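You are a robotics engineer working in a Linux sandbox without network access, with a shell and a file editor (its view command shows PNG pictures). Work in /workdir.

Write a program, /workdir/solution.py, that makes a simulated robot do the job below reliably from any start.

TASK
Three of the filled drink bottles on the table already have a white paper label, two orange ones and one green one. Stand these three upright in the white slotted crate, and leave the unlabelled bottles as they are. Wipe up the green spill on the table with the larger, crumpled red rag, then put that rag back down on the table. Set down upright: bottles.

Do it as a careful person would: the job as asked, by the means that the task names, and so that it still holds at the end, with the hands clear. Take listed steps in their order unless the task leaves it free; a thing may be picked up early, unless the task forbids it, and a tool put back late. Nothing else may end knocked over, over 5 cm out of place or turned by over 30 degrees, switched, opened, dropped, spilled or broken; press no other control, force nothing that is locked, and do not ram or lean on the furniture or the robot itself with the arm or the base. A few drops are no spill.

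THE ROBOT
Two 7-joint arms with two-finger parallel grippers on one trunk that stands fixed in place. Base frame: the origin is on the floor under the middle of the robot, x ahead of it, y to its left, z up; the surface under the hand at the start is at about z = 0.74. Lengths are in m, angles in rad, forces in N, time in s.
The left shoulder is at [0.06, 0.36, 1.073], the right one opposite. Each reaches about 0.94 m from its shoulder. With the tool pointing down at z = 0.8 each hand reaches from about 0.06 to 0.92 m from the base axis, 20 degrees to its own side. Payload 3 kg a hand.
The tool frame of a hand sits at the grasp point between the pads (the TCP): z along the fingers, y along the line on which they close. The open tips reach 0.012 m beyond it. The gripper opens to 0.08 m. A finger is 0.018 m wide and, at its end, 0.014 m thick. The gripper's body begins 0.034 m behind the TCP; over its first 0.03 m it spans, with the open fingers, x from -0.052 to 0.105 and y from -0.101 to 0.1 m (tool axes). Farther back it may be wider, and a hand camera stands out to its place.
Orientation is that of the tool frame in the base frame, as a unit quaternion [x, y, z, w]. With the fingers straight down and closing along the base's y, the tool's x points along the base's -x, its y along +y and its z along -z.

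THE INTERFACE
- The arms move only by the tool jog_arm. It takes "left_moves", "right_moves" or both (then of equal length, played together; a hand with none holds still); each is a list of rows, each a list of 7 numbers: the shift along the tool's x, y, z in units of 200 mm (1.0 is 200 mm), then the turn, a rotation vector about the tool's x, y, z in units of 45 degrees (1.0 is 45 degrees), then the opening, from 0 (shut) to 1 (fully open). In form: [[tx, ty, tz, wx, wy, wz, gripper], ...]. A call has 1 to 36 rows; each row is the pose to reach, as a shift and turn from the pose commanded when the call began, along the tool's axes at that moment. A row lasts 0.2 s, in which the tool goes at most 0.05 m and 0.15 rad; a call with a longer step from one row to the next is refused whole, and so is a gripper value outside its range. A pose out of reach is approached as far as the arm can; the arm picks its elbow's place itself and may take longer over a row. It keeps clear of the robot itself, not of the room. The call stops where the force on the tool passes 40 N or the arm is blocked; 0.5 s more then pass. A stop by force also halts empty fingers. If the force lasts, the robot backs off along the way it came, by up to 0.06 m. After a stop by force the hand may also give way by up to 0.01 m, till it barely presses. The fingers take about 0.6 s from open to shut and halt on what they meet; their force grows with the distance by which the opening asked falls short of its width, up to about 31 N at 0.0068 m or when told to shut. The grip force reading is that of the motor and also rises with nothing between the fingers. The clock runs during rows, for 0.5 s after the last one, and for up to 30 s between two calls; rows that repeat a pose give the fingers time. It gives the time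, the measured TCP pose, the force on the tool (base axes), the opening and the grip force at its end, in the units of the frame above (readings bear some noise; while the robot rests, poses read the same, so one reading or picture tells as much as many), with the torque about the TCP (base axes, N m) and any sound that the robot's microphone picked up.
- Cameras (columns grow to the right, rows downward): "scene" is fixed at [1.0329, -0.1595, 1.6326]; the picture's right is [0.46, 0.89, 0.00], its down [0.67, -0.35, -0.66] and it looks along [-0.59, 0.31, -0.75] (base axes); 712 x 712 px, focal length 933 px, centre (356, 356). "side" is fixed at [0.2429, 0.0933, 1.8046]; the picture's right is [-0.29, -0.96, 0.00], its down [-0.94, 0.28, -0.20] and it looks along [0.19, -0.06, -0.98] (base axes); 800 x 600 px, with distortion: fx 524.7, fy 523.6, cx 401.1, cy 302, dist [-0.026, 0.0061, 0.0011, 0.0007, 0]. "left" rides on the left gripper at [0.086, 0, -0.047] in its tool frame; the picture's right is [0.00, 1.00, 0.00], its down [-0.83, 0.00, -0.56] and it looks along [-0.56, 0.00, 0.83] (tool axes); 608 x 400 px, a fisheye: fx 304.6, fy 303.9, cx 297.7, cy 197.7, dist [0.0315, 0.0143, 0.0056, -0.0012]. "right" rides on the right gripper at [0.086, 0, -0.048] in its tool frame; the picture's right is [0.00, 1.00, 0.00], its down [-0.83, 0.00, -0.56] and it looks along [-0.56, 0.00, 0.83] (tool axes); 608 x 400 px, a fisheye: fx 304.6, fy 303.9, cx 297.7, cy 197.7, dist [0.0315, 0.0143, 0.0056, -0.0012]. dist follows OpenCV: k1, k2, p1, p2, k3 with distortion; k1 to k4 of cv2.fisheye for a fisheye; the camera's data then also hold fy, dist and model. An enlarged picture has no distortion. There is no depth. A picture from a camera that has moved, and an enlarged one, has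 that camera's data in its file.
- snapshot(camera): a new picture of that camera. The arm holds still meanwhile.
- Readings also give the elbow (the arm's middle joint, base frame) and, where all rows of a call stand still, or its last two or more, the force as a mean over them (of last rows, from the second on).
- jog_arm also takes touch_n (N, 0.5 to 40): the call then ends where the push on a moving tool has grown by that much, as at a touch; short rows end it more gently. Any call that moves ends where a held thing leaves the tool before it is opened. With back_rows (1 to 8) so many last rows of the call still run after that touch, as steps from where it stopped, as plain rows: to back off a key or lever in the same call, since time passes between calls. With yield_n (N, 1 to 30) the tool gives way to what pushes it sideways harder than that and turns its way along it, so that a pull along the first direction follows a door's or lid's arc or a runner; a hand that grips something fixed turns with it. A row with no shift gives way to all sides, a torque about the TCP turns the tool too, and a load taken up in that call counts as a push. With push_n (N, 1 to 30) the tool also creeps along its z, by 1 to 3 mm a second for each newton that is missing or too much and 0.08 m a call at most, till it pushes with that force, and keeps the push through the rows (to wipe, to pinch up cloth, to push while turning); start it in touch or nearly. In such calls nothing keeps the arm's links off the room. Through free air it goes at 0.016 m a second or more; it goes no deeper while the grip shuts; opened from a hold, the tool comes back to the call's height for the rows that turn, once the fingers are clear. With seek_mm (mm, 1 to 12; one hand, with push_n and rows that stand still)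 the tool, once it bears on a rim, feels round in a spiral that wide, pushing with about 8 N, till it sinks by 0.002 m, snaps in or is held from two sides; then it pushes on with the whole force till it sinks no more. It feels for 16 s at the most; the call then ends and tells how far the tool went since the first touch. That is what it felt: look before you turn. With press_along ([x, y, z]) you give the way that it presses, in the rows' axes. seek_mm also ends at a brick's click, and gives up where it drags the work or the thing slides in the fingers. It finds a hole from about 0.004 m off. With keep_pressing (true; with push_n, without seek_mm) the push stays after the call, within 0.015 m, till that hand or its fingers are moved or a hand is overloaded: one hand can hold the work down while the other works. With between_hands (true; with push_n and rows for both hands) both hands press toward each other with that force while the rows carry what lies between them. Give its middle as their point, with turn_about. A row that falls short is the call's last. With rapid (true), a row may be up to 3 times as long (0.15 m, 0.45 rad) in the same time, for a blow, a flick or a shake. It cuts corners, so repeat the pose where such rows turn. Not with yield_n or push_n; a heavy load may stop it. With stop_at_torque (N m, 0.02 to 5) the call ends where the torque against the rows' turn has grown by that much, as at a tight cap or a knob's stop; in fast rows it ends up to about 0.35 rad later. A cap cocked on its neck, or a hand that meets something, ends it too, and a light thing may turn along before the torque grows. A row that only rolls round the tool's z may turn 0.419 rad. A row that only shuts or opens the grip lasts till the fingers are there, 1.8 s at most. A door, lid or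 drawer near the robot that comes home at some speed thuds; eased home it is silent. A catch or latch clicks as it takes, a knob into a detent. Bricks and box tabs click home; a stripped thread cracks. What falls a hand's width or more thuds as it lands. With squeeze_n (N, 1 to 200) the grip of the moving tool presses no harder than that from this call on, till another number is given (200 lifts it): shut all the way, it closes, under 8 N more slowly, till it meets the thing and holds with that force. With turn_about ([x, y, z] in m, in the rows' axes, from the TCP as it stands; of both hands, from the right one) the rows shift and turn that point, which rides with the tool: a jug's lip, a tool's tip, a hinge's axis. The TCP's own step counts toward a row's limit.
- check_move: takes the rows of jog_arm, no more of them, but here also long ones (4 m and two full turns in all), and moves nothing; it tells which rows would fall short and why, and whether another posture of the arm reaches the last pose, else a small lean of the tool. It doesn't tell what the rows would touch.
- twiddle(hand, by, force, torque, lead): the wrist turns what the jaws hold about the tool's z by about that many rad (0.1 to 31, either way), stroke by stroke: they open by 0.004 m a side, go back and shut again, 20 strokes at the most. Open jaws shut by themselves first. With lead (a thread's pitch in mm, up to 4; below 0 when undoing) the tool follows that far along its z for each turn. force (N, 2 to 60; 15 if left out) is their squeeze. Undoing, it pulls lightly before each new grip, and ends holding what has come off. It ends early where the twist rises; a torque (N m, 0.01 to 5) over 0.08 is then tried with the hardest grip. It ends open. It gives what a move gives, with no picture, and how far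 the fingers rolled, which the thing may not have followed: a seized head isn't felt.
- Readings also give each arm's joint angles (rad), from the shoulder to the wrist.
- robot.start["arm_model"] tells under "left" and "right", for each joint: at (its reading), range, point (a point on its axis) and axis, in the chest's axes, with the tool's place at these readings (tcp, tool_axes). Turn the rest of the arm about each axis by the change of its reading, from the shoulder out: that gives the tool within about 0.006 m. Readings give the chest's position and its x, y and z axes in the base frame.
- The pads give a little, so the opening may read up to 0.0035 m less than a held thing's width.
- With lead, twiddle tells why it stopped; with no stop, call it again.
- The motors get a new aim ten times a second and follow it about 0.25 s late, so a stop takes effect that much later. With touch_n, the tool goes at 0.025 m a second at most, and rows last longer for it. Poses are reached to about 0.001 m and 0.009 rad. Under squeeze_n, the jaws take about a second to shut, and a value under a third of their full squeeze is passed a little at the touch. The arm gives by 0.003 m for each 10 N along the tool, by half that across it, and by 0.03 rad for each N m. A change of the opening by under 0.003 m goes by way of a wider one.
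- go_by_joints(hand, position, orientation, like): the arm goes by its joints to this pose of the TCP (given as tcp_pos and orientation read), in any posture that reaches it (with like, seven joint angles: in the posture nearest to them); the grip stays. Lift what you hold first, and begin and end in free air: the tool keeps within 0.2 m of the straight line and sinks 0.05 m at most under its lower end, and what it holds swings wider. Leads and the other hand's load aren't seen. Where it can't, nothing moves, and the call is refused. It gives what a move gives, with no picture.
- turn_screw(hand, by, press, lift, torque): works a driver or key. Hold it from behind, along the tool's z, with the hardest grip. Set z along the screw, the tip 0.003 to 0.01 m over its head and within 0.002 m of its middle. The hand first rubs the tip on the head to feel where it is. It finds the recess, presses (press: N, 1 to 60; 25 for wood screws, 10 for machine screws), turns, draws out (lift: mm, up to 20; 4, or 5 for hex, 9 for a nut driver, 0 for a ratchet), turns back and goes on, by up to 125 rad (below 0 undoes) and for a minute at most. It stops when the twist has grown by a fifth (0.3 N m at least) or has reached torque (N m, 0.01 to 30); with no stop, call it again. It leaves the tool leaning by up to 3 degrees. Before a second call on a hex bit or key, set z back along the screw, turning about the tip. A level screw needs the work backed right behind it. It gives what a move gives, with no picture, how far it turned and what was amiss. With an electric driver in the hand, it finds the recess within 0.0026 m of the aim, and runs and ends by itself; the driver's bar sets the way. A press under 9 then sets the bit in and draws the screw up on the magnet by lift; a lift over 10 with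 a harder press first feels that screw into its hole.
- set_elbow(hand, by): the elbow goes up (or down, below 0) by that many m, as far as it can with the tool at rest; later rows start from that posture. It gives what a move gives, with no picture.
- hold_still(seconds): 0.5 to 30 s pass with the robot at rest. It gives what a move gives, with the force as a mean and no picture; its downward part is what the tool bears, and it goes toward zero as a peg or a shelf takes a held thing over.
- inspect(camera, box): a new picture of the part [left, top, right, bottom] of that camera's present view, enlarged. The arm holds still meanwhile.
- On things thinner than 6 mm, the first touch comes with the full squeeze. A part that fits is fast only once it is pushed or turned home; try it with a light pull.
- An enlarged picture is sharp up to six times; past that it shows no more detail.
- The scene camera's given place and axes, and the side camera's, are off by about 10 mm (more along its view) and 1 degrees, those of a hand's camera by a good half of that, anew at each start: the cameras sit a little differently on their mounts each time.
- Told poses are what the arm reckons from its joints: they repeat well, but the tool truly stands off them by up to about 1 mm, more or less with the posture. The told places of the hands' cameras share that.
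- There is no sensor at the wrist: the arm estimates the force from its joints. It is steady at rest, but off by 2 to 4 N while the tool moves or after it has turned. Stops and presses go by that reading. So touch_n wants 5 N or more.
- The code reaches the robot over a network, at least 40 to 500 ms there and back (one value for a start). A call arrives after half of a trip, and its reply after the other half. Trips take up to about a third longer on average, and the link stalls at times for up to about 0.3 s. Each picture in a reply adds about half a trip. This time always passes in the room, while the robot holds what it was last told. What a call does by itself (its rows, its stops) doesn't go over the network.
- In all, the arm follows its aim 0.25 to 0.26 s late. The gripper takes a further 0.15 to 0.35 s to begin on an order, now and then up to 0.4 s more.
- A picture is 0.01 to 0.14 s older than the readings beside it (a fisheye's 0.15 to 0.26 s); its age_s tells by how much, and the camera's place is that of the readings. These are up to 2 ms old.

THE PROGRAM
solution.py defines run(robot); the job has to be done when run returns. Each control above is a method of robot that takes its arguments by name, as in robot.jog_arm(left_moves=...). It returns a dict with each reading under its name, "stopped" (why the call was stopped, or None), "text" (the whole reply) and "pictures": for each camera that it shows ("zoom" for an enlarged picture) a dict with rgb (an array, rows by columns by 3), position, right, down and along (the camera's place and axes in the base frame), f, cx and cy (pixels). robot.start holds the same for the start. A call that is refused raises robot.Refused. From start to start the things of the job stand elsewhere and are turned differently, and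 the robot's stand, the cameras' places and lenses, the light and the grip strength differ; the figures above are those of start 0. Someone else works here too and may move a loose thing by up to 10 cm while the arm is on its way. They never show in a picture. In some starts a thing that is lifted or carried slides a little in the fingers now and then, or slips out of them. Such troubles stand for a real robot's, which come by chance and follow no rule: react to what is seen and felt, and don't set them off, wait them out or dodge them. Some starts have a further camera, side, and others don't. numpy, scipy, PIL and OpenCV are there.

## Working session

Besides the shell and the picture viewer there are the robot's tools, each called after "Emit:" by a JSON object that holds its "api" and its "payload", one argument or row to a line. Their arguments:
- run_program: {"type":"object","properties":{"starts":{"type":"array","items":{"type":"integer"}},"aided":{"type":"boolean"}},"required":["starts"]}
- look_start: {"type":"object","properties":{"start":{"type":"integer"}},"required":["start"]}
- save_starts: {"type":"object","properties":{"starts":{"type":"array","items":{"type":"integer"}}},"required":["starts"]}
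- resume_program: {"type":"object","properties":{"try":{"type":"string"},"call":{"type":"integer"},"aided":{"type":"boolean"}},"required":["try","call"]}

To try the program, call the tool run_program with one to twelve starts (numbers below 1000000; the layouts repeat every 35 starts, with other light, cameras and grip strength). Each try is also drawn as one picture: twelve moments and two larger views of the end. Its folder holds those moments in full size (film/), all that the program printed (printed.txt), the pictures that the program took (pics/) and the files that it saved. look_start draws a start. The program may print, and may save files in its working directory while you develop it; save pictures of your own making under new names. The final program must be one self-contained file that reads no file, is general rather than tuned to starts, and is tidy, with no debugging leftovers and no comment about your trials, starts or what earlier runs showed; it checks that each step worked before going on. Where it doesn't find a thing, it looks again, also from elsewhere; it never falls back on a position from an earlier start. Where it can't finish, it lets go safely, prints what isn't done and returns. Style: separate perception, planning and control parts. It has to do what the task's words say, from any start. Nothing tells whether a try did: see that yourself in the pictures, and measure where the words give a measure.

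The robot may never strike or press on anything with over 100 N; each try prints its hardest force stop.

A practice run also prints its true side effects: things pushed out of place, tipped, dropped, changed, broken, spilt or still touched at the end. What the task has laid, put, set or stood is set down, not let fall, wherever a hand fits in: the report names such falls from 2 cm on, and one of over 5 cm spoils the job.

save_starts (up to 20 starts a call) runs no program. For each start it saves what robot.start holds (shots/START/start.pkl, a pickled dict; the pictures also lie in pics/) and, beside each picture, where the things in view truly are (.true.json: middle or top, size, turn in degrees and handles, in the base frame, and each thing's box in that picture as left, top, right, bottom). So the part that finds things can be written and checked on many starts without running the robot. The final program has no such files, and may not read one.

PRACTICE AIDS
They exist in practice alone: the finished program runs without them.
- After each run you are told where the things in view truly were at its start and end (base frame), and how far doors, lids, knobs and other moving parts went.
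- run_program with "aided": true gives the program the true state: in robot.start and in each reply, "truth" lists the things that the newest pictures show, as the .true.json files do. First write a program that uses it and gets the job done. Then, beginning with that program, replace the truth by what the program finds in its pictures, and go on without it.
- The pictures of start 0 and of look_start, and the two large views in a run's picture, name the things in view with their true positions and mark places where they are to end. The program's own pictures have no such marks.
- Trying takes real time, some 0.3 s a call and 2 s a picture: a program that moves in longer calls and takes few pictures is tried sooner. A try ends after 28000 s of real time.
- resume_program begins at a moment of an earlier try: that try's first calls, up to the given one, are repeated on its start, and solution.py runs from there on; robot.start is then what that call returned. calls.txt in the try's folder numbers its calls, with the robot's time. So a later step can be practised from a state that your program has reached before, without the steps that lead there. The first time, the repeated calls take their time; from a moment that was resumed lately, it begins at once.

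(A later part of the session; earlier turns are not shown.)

```bash
cd /workdir; mkdir -p dev out; cat > dev/overview.py <<'E'
import pickle, json, glob, numpy as np, cv2, os
def truth(s):
    T={}
    for f in glob.glob(f'shots/{s}/pics/*.true.json'):
        for t in json.load(open(f))['things']:
            T[(t['name'],tuple(t.get('centre',t.get('top'))))]=t
    return list(T.values())
if __name__=='__main__':
  for s in range(35):
    d=pickle.load(open(f'shots/{s}/start.pkl','rb'))
    T=truth(s)
    print(s,list(d['pictures']), d['left_tcp_pos'], d['right_tcp_pos'], d['chest position'], d['pictures']['scene']['position'], d['pictures']['scene']['f'])
    for t in T:
        if t['name'] in('paper label','bottle cap'): continue
        print('    ',t['name'],t.get('centre',t.get('top')),t.get('yaw'),t.get('size',''),t.get('top_z',''),t.get('lies_open',''))
E
python3 dev/overview.py
```

```text
0 ['scene', 'right', 'left', 'side'] [0.5135, 0.218, 1.0312] [0.4956, -0.1508, 1.0524] [0.0002, 0.0001, 1.0731] [ 1.0329 -0.1595  1.6326] 933.2
     labelled bottle [0.291, 0.057, 0.817] 49.0 [0.05, 0.048, 0.154]  
     white crate [0.766, 0.222, 0.745] -90.0 [0.264, 0.402]  
     labelled bottle [0.386, 0.227, 0.817] 102.0 [0.05, 0.048, 0.154]  
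     labelled bottle [0.689, -0.014, 0.817] 177.0 [0.05, 0.048, 0.154]  
     large rag [0.528, -0.01, 0.751] None  0.77 0.43
     white work table [0.638, -0.083, 0.74] -90.0 [1.217, 0.855]  
     glue cap [0.511, -0.271, 0.753] -56.0 [0.026, 0.026, 0.03]  
1 ['scene', 'right', 'left', 'side'] [0.5717, 0.2555, 1.0045] [0.5498, -0.2847, 1.029] [-0.0, 0.0001, 1.0729] [ 0.8291 -0.6426  1.4107] 876.4
     labelled bottle [0.45, 0.128, 0.817] 147.0 [0.05, 0.048, 0.154]  
     white crate [0.766, 0.171, 0.745] -90.0 [0.264, 0.402]  
     labelled bottle [0.389, 0.229, 0.817] -4.0 [0.05, 0.048, 0.154]  
     labelled bottle [0.671, -0.07, 0.817] 122.0 [0.05, 0.048, 0.154]  
     large rag [0.528, -0.06, 0.751] None  0.77 0.43
     white work table [0.637, -0.134, 0.74] -90.0 [1.217, 0.855]  
     glue cap [0.511, -0.321, 0.753] -57.0 [0.026, 0.026, 0.03]  
2 ['scene', 'right', 'left', 'side'] [0.5083, 0.3072, 1.0056] [0.5968, -0.2396, 1.0647] [0.0001, -0.0002, 1.0728] [1.0417 0.297  1.6119] 650.4
     labelled bottle [0.382, -0.007, 0.817] -128.0 [0.05, 0.048, 0.154]  
     white crate [0.766, 0.221, 0.745] -90.0 [0.264, 0.402]  
     labelled bottle [0.428, 0.242, 0.817] -148.0 [0.05, 0.048, 0.154]  
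     labelled bottle [0.647, 0.014, 0.817] 93.0 [0.05, 0.048, 0.154]  
     large rag [0.528, -0.01, 0.751] None  0.77 0.43
     white work table [0.637, -0.084, 0.74] -90.0 [1.217, 0.855]  
     glue tip [0.654, -0.205, 0.756] None   
3 ['scene', 'right', 'left', 'side'] [0.6352, 0.2324, 1.0546] [0.5023, -0.1651, 1.052] [-0.0001, 0.0001, 1.073] [0.0965 0.9417 1.656 ] 978.1
     labelled bottle [0.415, 0.029, 0.817] -13.0 [0.05, 0.048, 0.154]  
     white crate [0.766, 0.222, 0.745] -90.0 [0.264, 0.402]  
     labelled bottle [0.246, 0.068, 0.817] -142.0 [0.05, 0.048, 0.154]  
     labelled bottle [0.681, -0.005, 0.817] -27.0 [0.05, 0.048, 0.154]  
     large rag [0.528, -0.01, 0.751] None  0.77 0.43
     white work table [0.638, -0.083, 0.74] -90.0 [1.217, 0.855]  
     slotted crate [0.766, 0.222, 0.812] -90.0 [0.323, 0.461, 0.145]  
     glue cap [0.511, -0.271, 0.753] -56.0 [0.026, 0.026, 0.03]  
4 ['scene', 'right', 'left', 'side'] [0.5148, 0.1533, 1.0043] [0.5667, -0.2592, 0.993] [-0.0001, -0.0001, 1.0731] [0.3607 1.6693 2.2787] 978.1
     labelled bottle [0.36, 0.054, 0.817] 116.0 [0.05, 0.048, 0.154]  
     white crate [0.766, 0.171, 0.745] -90.0 [0.264, 0.402]  
     labelled bottle [0.452, 0.146, 0.817] -52.0 [0.05, 0.048, 0.154]  
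     labelled bottle [0.672, -0.042, 0.817] 149.0 [0.05, 0.048, 0.154]  
     large rag [0.528, -0.06, 0.751] None  0.77 0.43
     white work table [0.637, -0.134, 0.74] -90.0 [1.217, 0.855]  
5 ['scene', 'right', 'left', 'side'] [0.6416, 0.2608, 1.0721] [0.483, -0.2407, 1.0332] [-0.0001, -0.0, 1.073] [ 0.9687 -0.7291  1.3399] 824.0
     labelled bottle [0.507, -0.049, 0.817] -37.0 [0.05, 0.048, 0.154]  
     white crate [0.916, 0.121, 0.745] -90.0 [0.264, 0.402]  
     labelled bottle [0.389, 0.253, 0.817] -87.0 [0.05, 0.048, 0.154]  
     labelled bottle [0.821, -0.095, 0.817] -89.0 [0.05, 0.048, 0.154]  
     large rag [0.678, -0.11, 0.751] None  0.77 0.43
     white work table [0.787, -0.184, 0.74] -90.0 [1.217, 0.855]  
     glue cap [0.661, -0.371, 0.753] -57.0 [0.026, 0.026, 0.03]  
6 ['scene', 'right', 'left', 'side'] [0.5129, 0.2869, 1.0171] [0.6517, -0.1719, 1.0107] [-0.0001, 0.0002, 1.0731] [ 0.4967 -0.9434  1.6851] 978.1
     labelled bottle [0.314, 0.196, 0.817] 130.0 [0.05, 0.048, 0.154]  
     white crate [0.816, 0.221, 0.745] -90.0 [0.264, 0.402]  
     labelled bottle [0.459, 0.059, 0.817] 146.0 [0.05, 0.048, 0.154]  
     labelled bottle [0.764, -0.012, 0.817] -173.0 [0.05, 0.048, 0.154]  
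     large rag [0.578, -0.01, 0.751] None  0.77 0.43
     white work table [0.687, -0.084, 0.74] -90.0 [1.217, 0.855]  
     glue stick [0.707, -0.197, 0.756] -18.0 [0.025, 0.024, 0.072]  
7 ['scene', 'right', 'left', 'side'] [0.5471, 0.2098, 1.0551] [0.4984, -0.2466, 0.9795] [0.0001, 0.0001, 1.073] [0.0859 0.6116 1.4263] 876.5
     labelled bottle [0.357, 0.093, 0.817] -162.0 [0.05, 0.048, 0.154]  
     white crate [0.766, 0.172, 0.745] -90.0 [0.264, 0.402]  
     labelled bottle [0.417, -0.051, 0.817] -77.0 [0.05, 0.048, 0.154]  
     labelled bottle [0.74, -0.114, 0.817] -94.0 [0.05, 0.048, 0.154]  
     large rag [0.528, -0.06, 0.751] None  0.77 0.43
     white work table [0.638, -0.133, 0.74] -90.0 [1.217, 0.855]  
     glue cap [0.511, -0.321, 0.753] -56.0 [0.026, 0.026, 0.03]  
8 ['scene', 'right', 'left', 'side'] [0.5394, 0.1868, 0.9965] [0.5099, -0.2489, 0.9931] [-0.0001, 0.0, 1.073] [ 0.8553 -0.6905  1.3473] 908.4
     labelled bottle [0.36, -0.031, 0.817] -168.0 [0.05, 0.048, 0.154]  
     white crate [0.766, 0.171, 0.745] -90.0 [0.264, 0.402]  
     labelled bottle [0.382, 0.255, 0.817] 160.0 [0.05, 0.048, 0.154]  
     labelled bottle [0.698, -0.067, 0.817] 4.0 [0.05, 0.048, 0.154]  
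     large rag [0.528, -0.06, 0.751] None  0.77 0.43
     white work table [0.637, -0.134, 0.74] -90.0 [1.217, 0.855]  
     glue cap [0.511, -0.321, 0.753] -57.0 [0.026, 0.026, 0.03]  
9 ['scene', 'right', 'left', 'side'] [0.5036, 0.2392, 1.026] [0.5106, -0.2816, 1.0289] [-0.0, -0.0001, 1.0731] [ 1.1113 -0.2979  1.6361] 819.9
     labelled bottle [0.363, -0.091, 0.817] -52.0 [0.05, 0.048, 0.154]  
     white crate [0.866, 0.172, 0.745] -90.0 [0.264, 0.402]  
     labelled bottle [0.35, 0.23, 0.817] -81.0 [0.05, 0.048, 0.154]  
     labelled bottle [0.776, -0.063, 0.817] 107.0 [0.05, 0.048, 0.154]  
     large rag [0.628, -0.06, 0.751] None  0.77 0.43
     white work table [0.738, -0.133, 0.74] -90.0 [1.217, 0.855]  
     glue cap [0.611, -0.321, 0.753] -56.0 [0.026, 0.026, 0.03]  
     small rag [0.655, -0.393, 0.742] None  0.751 0.69
10 ['scene', 'right', 'left', 'side'] [0.5194, 0.2251, 1.0729] [0.4725, -0.2155, 1.049] [-0.0, 0.0001, 1.0731] [ 0.8289 -0.5671  1.5026] 832.3
     labelled bottle [0.576, 0.234, 0.817] 89.0 [0.05, 0.048, 0.154]  
     white crate [0.866, 0.171, 0.745] -90.0 [0.264, 0.402]  
     labelled bottle [0.499, 0.207, 0.817] 73.0 [0.05, 0.048, 0.154]  
     labelled bottle [0.789, -0.058, 0.817] -34.0 [0.05, 0.048, 0.154]  
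     large rag [0.628, -0.06, 0.751] None  0.77 0.43
     white work table [0.737, -0.134, 0.74] -90.0 [1.217, 0.855]  
     glue cap [0.611, -0.321, 0.753] -57.0 [0.026, 0.026, 0.03]  
11 ['scene', 'right', 'left', 'side'] [0.4963, 0.1768, 0.9746] [0.5238, -0.2779, 0.9715] [0.0, 0.0, 1.0729] [0.9558 0.3824 1.6011] 844.3
     labelled bottle [0.489, 0.193, 0.817] 14.0 [0.05, 0.048, 0.154]  
     white crate [0.766, 0.171, 0.745] -90.0 [0.264, 0.402]  
     labelled bottle [0.379, -0.045, 0.817] -115.0 [0.05, 0.048, 0.154]  
     labelled bottle [0.744, -0.041, 0.817] -89.0 [0.05, 0.048, 0.154]  
     large rag [0.528, -0.06, 0.751] None  0.77 0.43
     white work table [0.637, -0.134, 0.74] -90.0 [1.217, 0.855]  
     glue cap [0.511, -0.321, 0.753] -57.0 [0.026, 0.026, 0.03]  
12 ['scene', 'right', 'left', 'side'] [0.6518, 0.2385, 1.023] [0.4683, -0.2374, 1.0187] [0.0, 0.0001, 1.073] [ 0.7771 -0.5288  1.5888] 874.7
     labelled bottle [0.482, -0.092, 0.817] -50.0 [0.05, 0.048, 0.154]  
     white crate [0.866, 0.171, 0.745] -90.0 [0.264, 0.402]  
     labelled bottle [0.544, 0.253, 0.817] -53.0 [0.05, 0.048, 0.154]  
     labelled bottle [0.77, -0.054, 0.817] -162.0 [0.05, 0.048, 0.154]  
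     large rag [0.628, -0.06, 0.751] None  0.77 0.43
     white work table [0.737, -0.134, 0.74] -90.0 [1.217, 0.855]  
     glue cap [0.611, -0.321, 0.753] -57.0 [0.026, 0.026, 0.03]  
     slotted crate [0.866, 0.171, 0.812] -90.0 [0.323, 0.461, 0.145]  
13 ['scene', 'right', 'left', 'side'] [0.6434, 0.2459, 1.0601] [0.4576, -0.2399, 1.0256] [-0.0001, 0.0001, 1.0731] [ 1.0346 -0.1197  1.6685] 834.0
     labelled bottle [0.261, 0.175, 0.817] -15.0 [0.05, 0.048, 0.154]  
     white crate [0.766, 0.172, 0.745] -90.0 [0.264, 0.402]  
     labelled bottle [0.437, 0.134, 0.817] 149.0 [0.05, 0.048, 0.154]  
     labelled bottle [0.648, -0.046, 0.817] -108.0 [0.05, 0.048, 0.154]  
     large rag [0.528, -0.06, 0.751] None  0.77 0.43
     white work table [0.638, -0.133, 0.74] -90.0 [1.217, 0.855]  
     glue cap [0.511, -0.321, 0.753] -56.0 [0.026, 0.026, 0.03]  
     slotted crate [0.766, 0.172, 0.812] -90.0 [0.323, 0.461, 0.145]  
14 ['scene', 'right', 'left', 'side'] [0.4371, 0.3363, 1.0186] [0.5797, -0.1162, 1.0514] [0.0, -0.0001, 1.0727] [ 0.9343 -0.6217  1.7902] 978.1
     labelled bottle [0.429, 0.337, 0.817] -150.0 [0.05, 0.048, 0.154]  
     white crate [0.766, 0.271, 0.745] -90.0 [0.264, 0.402]  
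     labelled bottle [0.285, 0.072, 0.817] 179.0 [0.05, 0.048, 0.154]  
     labelled bottle [0.685, 0.02, 0.817] 174.0 [0.05, 0.048, 0.154]  
     large rag [0.528, 0.04, 0.751] None  0.77 0.43
     white work table [0.637, -0.034, 0.74] -90.0 [1.217, 0.855]  
15 ['scene', 'right', 'left', 'side'] [0.6257, 0.1272, 0.9818] [0.4945, -0.3351, 0.9713] [0.0001, 0.0, 1.0731] [ 1.044  -0.2815  1.6152] 922.8
     labelled bottle [0.36, 0.027, 0.817] -154.0 [0.05, 0.048, 0.154]  
     white crate [0.766, 0.122, 0.745] -90.0 [0.264, 0.402]  
     labelled bottle [0.347, 0.119, 0.817] 48.0 [0.05, 0.048, 0.154]  
     labelled bottle [0.665, -0.113, 0.817] 112.0 [0.05, 0.048, 0.154]  
     large rag [0.528, -0.11, 0.751] None  0.77 0.43
     white work table [0.638, -0.183, 0.74] -90.0 [1.217, 0.855]  
     glue cap [0.511, -0.371, 0.753] -56.0 [0.026, 0.026, 0.03]  
     slotted crate [0.766, 0.122, 0.812] -90.0 [0.323, 0.461, 0.145]  
16 ['scene', 'right', 'left', 'side'] [0.5615, 0.2834, 0.9852] [0.6172, -0.3077, 0.9799] [-0.0001, -0.0001, 1.0729] [ 1.005  -0.7075  1.3679] 731.9
     labelled bottle [0.522, 0.198, 0.817] -169.0 [0.05, 0.048, 0.154]  
     white crate [0.866, 0.122, 0.745] -90.0 [0.264, 0.402]  
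     labelled bottle [0.452, 0.23, 0.817] -98.0 [0.05, 0.048, 0.154]  
     labelled bottle [0.822, -0.107, 0.817] -46.0 [0.05, 0.048, 0.154]  
     large rag [0.628, -0.11, 0.751] None  0.77 0.43
     white work table [0.738, -0.183, 0.74] -90.0 [1.217, 0.855]  
     glue cap [0.611, -0.371, 0.753] -56.0 [0.026, 0.026, 0.03]  
17 ['scene', 'right', 'left', 'side'] [0.505, 0.2042, 1.0055] [0.5154, -0.3216, 0.9823] [0.0, -0.0, 1.073] [1.1322 0.3399 1.6106] 809.3
     labelled bottle [0.466, 0.176, 0.817] 29.0 [0.05, 0.048, 0.154]  
     white crate [0.866, 0.121, 0.745] -90.0 [0.264, 0.402]  
     labelled bottle [0.495, -0.101, 0.817] -37.0 [0.05, 0.048, 0.154]  
     labelled bottle [0.783, -0.101, 0.817] 146.0 [0.05, 0.048, 0.154]  
     large rag [0.628, -0.11, 0.751] None  0.77 0.43
     white work table [0.737, -0.184, 0.74] -90.0 [1.217, 0.855]  
     glue cap [0.611, -0.371, 0.753] -57.0 [0.026, 0.026, 0.03]  
18 ['scene', 'right', 'left', 'side'] [0.6195, 0.1743, 0.9806] [0.6257, -0.2762, 1.011] [-0.0002, 0.0001, 1.073] [0.0938 0.7028 1.4199] 874.5
     labelled bottle [0.263, -0.057, 0.817] 28.0 [0.05, 0.048, 0.154]  
     white crate [0.766, 0.171, 0.745] -90.0 [0.264, 0.402]  
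     labelled bottle [0.4, 0.04, 0.817] -168.0 [0.05, 0.048, 0.154]  
     labelled bottle [0.674, -0.047, 0.817] 70.0 [0.05, 0.048, 0.154]  
     large rag [0.528, -0.06, 0.751] None  0.77 0.43
     white work table [0.637, -0.134, 0.74] -90.0 [1.217, 0.855]  
     slotted crate [0.766, 0.171, 0.812] -90.0 [0.323, 0.461, 0.145]  
     glue tip [0.654, -0.255, 0.756] None   
     glue stick [0.657, -0.247, 0.756] -18.0 [0.025, 0.024, 0.072]  
19 ['scene', 'right', 'left', 'side'] [0.5551, 0.2701, 0.9958] [0.5368, -0.1518, 1.0213] [-0.0001, -0.0001, 1.0731] [1.083  0.4147 1.618 ] 651.9
     labelled bottle [0.349, 0.044, 0.817] -123.0 [0.05, 0.048, 0.154]  
     white crate [0.816, 0.271, 0.745] -90.0 [0.264, 0.402]  
     labelled bottle [0.45, 0.147, 0.817] -28.0 [0.05, 0.048, 0.154]  
     labelled bottle [0.781, 0.027, 0.817] -170.0 [0.05, 0.048, 0.154]  
     large rag [0.578, 0.04, 0.751] None  0.77 0.43
     white work table [0.687, -0.034, 0.74] -90.0 [1.217, 0.855]  
     glue cap [0.561, -0.221, 0.753] -57.0 [0.026, 0.026, 0.03]  
20 ['scene', 'right', 'left', 'side'] [0.5428, 0.2043, 1.0555] [0.5346, -0.2942, 0.9683] [-0.0001, -0.0002, 1.0729] [0.3757 0.8046 1.4131] 584.1
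     labelled bottle [0.329, -0.057, 0.817] -53.0 [0.05, 0.048, 0.154]  
     white crate [0.816, 0.222, 0.745] -90.0 [0.264, 0.402]  
     labelled bottle [0.433, 0.041, 0.817] 0.0 [0.05, 0.048, 0.154]  
     labelled bottle [0.77, -0.002, 0.817] 46.0 [0.05, 0.048, 0.154]  
     large rag [0.578, -0.01, 0.751] None  0.77 0.43
     white work table [0.688, -0.083, 0.74] -90.0 [1.217, 0.855]  
     glue cap [0.561, -0.271, 0.753] -56.0 [0.026, 0.026, 0.03]  
     small rag [0.605, -0.343, 0.742] None  0.751 0.69
21 ['scene', 'right', 'left', 'side'] [0.523, 0.2481, 1.0191] [0.574, -0.2596, 0.9702] [0.0, -0.0, 1.073] [ 1.0139 -0.3621  1.6371] 901.7
     labelled bottle [0.295, 0.099, 0.817] -149.0 [0.05, 0.048, 0.154]  
     white crate [0.816, 0.171, 0.745] -90.0 [0.264, 0.402]  
     labelled bottle [0.515, 0.177, 0.817] -80.0 [0.05, 0.048, 0.154]  
     labelled bottle [0.776, -0.06, 0.817] -148.0 [0.05, 0.048, 0.154]  
     large rag [0.578, -0.06, 0.751] None  0.77 0.43
     white work table [0.687, -0.134, 0.74] -90.0 [1.217, 0.855]  
     glue cap [0.561, -0.321, 0.753] -57.0 [0.026, 0.026, 0.03]  
22 ['scene', 'right', 'left', 'side'] [0.5715, 0.2095, 1.0557] [0.6182, -0.3128, 1.029] [0.0, -0.0, 1.0729] [0.5318 1.3891 1.9159] 978.1
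     labelled bottle [0.262, -0.007, 0.817] -4.0 [0.05, 0.048, 0.154]  
     white crate [0.766, 0.221, 0.745] -90.0 [0.264, 0.402]  
     labelled bottle [0.403, 0.004, 0.817] -55.0 [0.05, 0.048, 0.154]  
     labelled bottle [0.728, -0.009, 0.817] -35.0 [0.05, 0.048, 0.154]  
     large rag [0.528, -0.01, 0.751] None  0.77 0.43
     white work table [0.637, -0.084, 0.74] -90.0 [1.217, 0.855]  
     drink bottle [0.787, -0.266, 0.817] 98.0 [0.05, 0.048, 0.154]  
     drink bottle [0.799, -0.316, 0.817] -54.0 [0.05, 0.048, 0.154]  
23 ['scene', 'right', 'left', 'side'] [0.6169, 0.2856, 1.0627] [0.5987, -0.1345, 0.9905] [0.0001, 0.0, 1.0732] [ 0.9795 -0.435   1.5353] 778.8
     labelled bottle [0.406, 0.287, 0.817] -41.0 [0.05, 0.048, 0.154]  
     white crate [0.816, 0.221, 0.745] -90.0 [0.264, 0.402]  
     labelled bottle [0.492, 0.127, 0.817] 96.0 [0.05, 0.048, 0.154]  
     labelled bottle [0.702, -0.022, 0.817] -104.0 [0.05, 0.048, 0.154]  
     large rag [0.578, -0.01, 0.751] None  0.77 0.43
     white work table [0.687, -0.084, 0.74] -90.0 [1.217, 0.855]  
24 ['scene', 'right', 'left', 'side'] [0.5322, 0.3049, 1.0587] [0.6502, -0.2454, 1.0318] [0.0, -0.0002, 1.0728] [ 1.003  -0.472   1.4996] 872.5
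     labelled bottle [0.443, 0.116, 0.817] -139.0 [0.05, 0.048, 0.154]  
     white crate [0.816, 0.221, 0.745] -90.0 [0.264, 0.402]  
     labelled bottle [0.31, 0.159, 0.817] -89.0 [0.05, 0.048, 0.154]  
     labelled bottle [0.745, -0.024, 0.817] 170.0 [0.05, 0.048, 0.154]  
     large rag [0.578, -0.01, 0.751] None  0.77 0.43
     white work table [0.687, -0.084, 0.74] -90.0 [1.217, 0.855]  
     glue tip [0.704, -0.205, 0.756] None   
25 ['scene', 'right', 'left', 'side'] [0.4449, 0.2793, 0.9851] [0.6211, -0.2652, 1.0441] [0.0001, -0.0001, 1.0729] [0.9817 0.3442 1.6658] 637.8
     labelled bottle [0.249, 0.029, 0.817] -91.0 [0.05, 0.048, 0.154]  
     white crate [0.766, 0.221, 0.745] -90.0 [0.264, 0.402]  
     labelled bottle [0.417, 0.33, 0.817] -23.0 [0.05, 0.048, 0.154]  
     labelled bottle [0.671, 0.005, 0.817] 107.0 [0.05, 0.048, 0.154]  
     large rag [0.528, -0.01, 0.751] None  0.77 0.43
     white work table [0.637, -0.084, 0.74] -90.0 [1.217, 0.855]  
     drink bottle [0.787, -0.266, 0.817] 98.0 [0.05, 0.048, 0.154]  
26 ['scene', 'right', 'left', 'side'] [0.6388, 0.1923, 1.0119] [0.4822, -0.2641, 1.001] [-0.0002, -0.0001, 1.0729] [ 1.0956 -0.4432  1.544 ] 759.9
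     labelled bottle [0.418, -0.048, 0.817] -93.0 [0.05, 0.048, 0.154]  
     white crate [0.866, 0.171, 0.745] -90.0 [0.264, 0.402]  
     labelled bottle [0.367, 0.129, 0.817] 66.0 [0.05, 0.048, 0.154]  
     labelled bottle [0.811, -0.054, 0.817] 42.0 [0.05, 0.048, 0.154]  
     large rag [0.628, -0.06, 0.751] None  0.77 0.43
     white work table [0.737, -0.134, 0.74] -90.0 [1.217, 0.855]  
     glue cap [0.611, -0.321, 0.753] -57.0 [0.026, 0.026, 0.03]  
     slotted crate [0.866, 0.171, 0.812] -90.0 [0.323, 0.461, 0.145]  
27 ['scene', 'right', 'left', 'side'] [0.6413, 0.1687, 1.0015] [0.5348, -0.33, 0.9928] [0.0001, 0.0, 1.073] [ 1.1042 -0.5897  1.4953] 829.8
     labelled bottle [0.39, 0.126, 0.817] -137.0 [0.05, 0.048, 0.154]  
     white crate [0.866, 0.122, 0.745] -90.0 [0.264, 0.402]  
     labelled bottle [0.508, 0.001, 0.817] 60.0 [0.05, 0.048, 0.154]  
     labelled bottle [0.78, -0.12, 0.817] 152.0 [0.05, 0.048, 0.154]  
     large rag [0.628, -0.11, 0.751] None  0.77 0.43
     white work table [0.738, -0.183, 0.74] -90.0 [1.217, 0.855]  
     glue cap [0.611, -0.371, 0.753] -56.0 [0.026, 0.026, 0.03]  
28 ['scene', 'right', 'left', 'side'] [0.5107, 0.1489, 1.0235] [0.4886, -0.1909, 1.0245] [0.0, 0.0, 1.073] [0.5585 1.4339 1.8163] 978.1
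     labelled bottle [0.341, -0.003, 0.817] -105.0 [0.05, 0.048, 0.154]  
     white crate [0.766, 0.171, 0.745] -90.0 [0.264, 0.402]  
     labelled bottle [0.439, 0.155, 0.817] 76.0 [0.05, 0.048, 0.154]  
     labelled bottle [0.659, -0.066, 0.817] 67.0 [0.05, 0.048, 0.154]  
     large rag [0.528, -0.06, 0.751] None  0.77 0.43
     white work table [0.637, -0.134, 0.74] -90.0 [1.217, 0.855]  
     glue cap [0.511, -0.321, 0.753] -57.0 [0.026, 0.026, 0.03]  
29 ['scene', 'right', 'left', 'side'] [0.5513, 0.231, 1.0534] [0.5495, -0.1987, 1.0239] [-0.0001, -0.0, 1.0728] [ 1.0622 -0.4844  1.4684] 747.2
     labelled bottle [0.459, 0.025, 0.817] 3.0 [0.05, 0.048, 0.154]  
     white crate [0.866, 0.221, 0.745] -90.0 [0.264, 0.402]  
     labelled bottle [0.366, 0.321, 0.817] 51.0 [0.05, 0.048, 0.154]  
     labelled bottle [0.838, -0.025, 0.817] -131.0 [0.05, 0.048, 0.154]  
     large rag [0.628, -0.01, 0.751] None  0.77 0.43
     white work table [0.737, -0.084, 0.74] -90.0 [1.217, 0.855]  
     glue cap [0.611, -0.271, 0.753] -57.0 [0.026, 0.026, 0.03]  
30 ['scene', 'right', 'left', 'side'] [0.5365, 0.2447, 0.9992] [0.5308, -0.2437, 1.0168] [-0.0002, 0.0001, 1.073] [ 1.0811 -0.3955  1.558 ] 829.9
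     labelled bottle [0.439, -0.065, 0.817] 131.0 [0.05, 0.048, 0.154]  
     white crate [0.866, 0.221, 0.745] -90.0 [0.264, 0.402]  
     labelled bottle [0.549, 0.389, 0.817] -169.0 [0.05, 0.048, 0.154]  
     labelled bottle [0.762, 0.017, 0.817] 85.0 [0.05, 0.048, 0.154]  
     large rag [0.628, -0.01, 0.751] None  0.77 0.43
     white work table [0.737, -0.084, 0.74] -90.0 [1.217, 0.855]  
     glue cap [0.611, -0.271, 0.753] -57.0 [0.026, 0.026, 0.03]  
     small rag [0.655, -0.343, 0.742] None  0.751 0.69
31 ['scene', 'right', 'left', 'side'] [0.5885, 0.2369, 0.9738] [0.5273, -0.249, 1.025] [0.0002, 0.0001, 1.073] [ 0.8117 -0.6662  1.365 ] 902.4
     labelled bottle [0.524, 0.124, 0.817] -84.0 [0.05, 0.048, 0.154]  
     white crate [0.816, 0.171, 0.745] -90.0 [0.264, 0.402]  
     labelled bottle [0.392, 0.234, 0.817] 166.0 [0.05, 0.048, 0.154]  
     labelled bottle [0.79, -0.051, 0.817] 19.0 [0.05, 0.048, 0.154]  
     large rag [0.578, -0.06, 0.751] None  0.77 0.43
     white work table [0.687, -0.134, 0.74] -90.0 [1.217, 0.855]  
     glue cap [0.561, -0.321, 0.753] -57.0 [0.026, 0.026, 0.03]  
     slotted crate [0.816, 0.171, 0.812] -90.0 [0.323, 0.461, 0.145]  
32 ['scene', 'right', 'left', 'side'] [0.5692, 0.1694, 1.0304] [0.5777, -0.3355, 1.0055] [-0.0001, -0.0, 1.0729] [0.1794 0.6074 1.42  ] 610.9
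     labelled bottle [0.39, -0.087, 0.817] -32.0 [0.05, 0.048, 0.154]  
     white crate [0.766, 0.171, 0.745] -90.0 [0.264, 0.402]  
     labelled bottle [0.326, 0.191, 0.817] 37.0 [0.05, 0.048, 0.154]  
     labelled bottle [0.666, -0.077, 0.817] -99.0 [0.05, 0.048, 0.154]  
     large rag [0.528, -0.06, 0.751] None  0.77 0.43
     white work table [0.637, -0.134, 0.74] -90.0 [1.217, 0.855]  
     glue cap [0.511, -0.321, 0.753] -57.0 [0.026, 0.026, 0.03]  
33 ['scene', 'right', 'left', 'side'] [0.6537, 0.1612, 1.0538] [0.4982, -0.3451, 1.0389] [0.0, 0.0001, 1.073] [ 0.8825 -0.5185  1.677 ] 915.8
     labelled bottle [0.341, 0.077, 0.817] -79.0 [0.05, 0.048, 0.154]  
     white crate [0.816, 0.071, 0.745] -90.0 [0.264, 0.402]  
     labelled bottle [0.519, 0.062, 0.817] -15.0 [0.05, 0.048, 0.154]  
     labelled bottle [0.715, -0.168, 0.817] 136.0 [0.05, 0.048, 0.154]  
     large rag [0.578, -0.16, 0.751] None  0.77 0.43
     white work table [0.687, -0.234, 0.74] -90.0 [1.217, 0.855]  
     glue cap [0.561, -0.421, 0.753] -57.0 [0.026, 0.026, 0.03]  
     slotted crate [0.816, 0.071, 0.812] -90.0 [0.323, 0.461, 0.145]  
34 ['scene', 'right', 'left', 'side'] [0.5384, 0.218, 1.0289] [0.5327, -0.2249, 0.9785] [0.0001, 0.0001, 1.0731] [0.1761 0.7581 1.4595] 883.0
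     labelled bottle [0.27, 0.053, 0.817] -142.0 [0.05, 0.048, 0.154]  
     white crate [0.766, 0.221, 0.745] -90.0 [0.264, 0.402]  
     labelled bottle [0.358, 0.225, 0.817] 113.0 [0.05, 0.048, 0.154]  
     labelled bottle [0.7, 0.0, 0.817] 109.0 [0.05, 0.048, 0.154]  
     large rag [0.528, -0.01, 0.751] None  0.77 0.43
     white work table [0.637, -0.084, 0.74] -90.0 [1.217, 0.855]  
     glue cap [0.511, -0.271, 0.753] -57.0 [0.026, 0.026, 0.03]  
```

```bash
cd /workdir; cat > dev/mont.py <<'E'
import cv2, numpy as np, sys
def mont(ims, cols, w=None, labels=None):
    out=[]
    for i,im in enumerate(ims):
        if w: im=cv2.resize(im,(w,int(im.shape[0]*w/im.shape[1])),interpolation=cv2.INTER_AREA if w<im.shape[1] else cv2.INTER_CUBIC)
        im=im.copy()
        if labels: cv2.putText(im,str(labels[i]),(4,16),0,0.55,(0,0,0),3); cv2.putText(im,str(labels[i]),(4,16),0,0.55,(0,255,255),1)
        out.append(im)
    H=max(i.shape[0] for i in out); W=max(i.shape[1] for i in out)
    rows=(len(out)+cols-1)//cols
    M=np.zeros((rows*H,cols*W,3),np.uint8)
    for i,im in enumerate(out):
        M[i//cols*H:i//cols*H+im.shape[0], i%cols*W:i%cols*W+im.shape[1]]=im
    return M
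if __name__=='__main__':
    o,cols,w=sys.argv[1],int(sys.argv[2]),int(sys.argv[3])
    fs=sys.argv[4:]
    cv2.imwrite(o,mont([cv2.imread(f) for f in fs],cols,w,[f[-28:] for f in fs]))
E
python3 dev/mont.py out/m1.png 3 640 shots/{1,2,3,5,7,11}/pics/000_side.png; python3 dev/mont.py out/m2.png 4 480 shots/{1,2,3,4,5,6,7,9,11,20,22,29}/pics/000_scene.png
```

```text
(no output)
```

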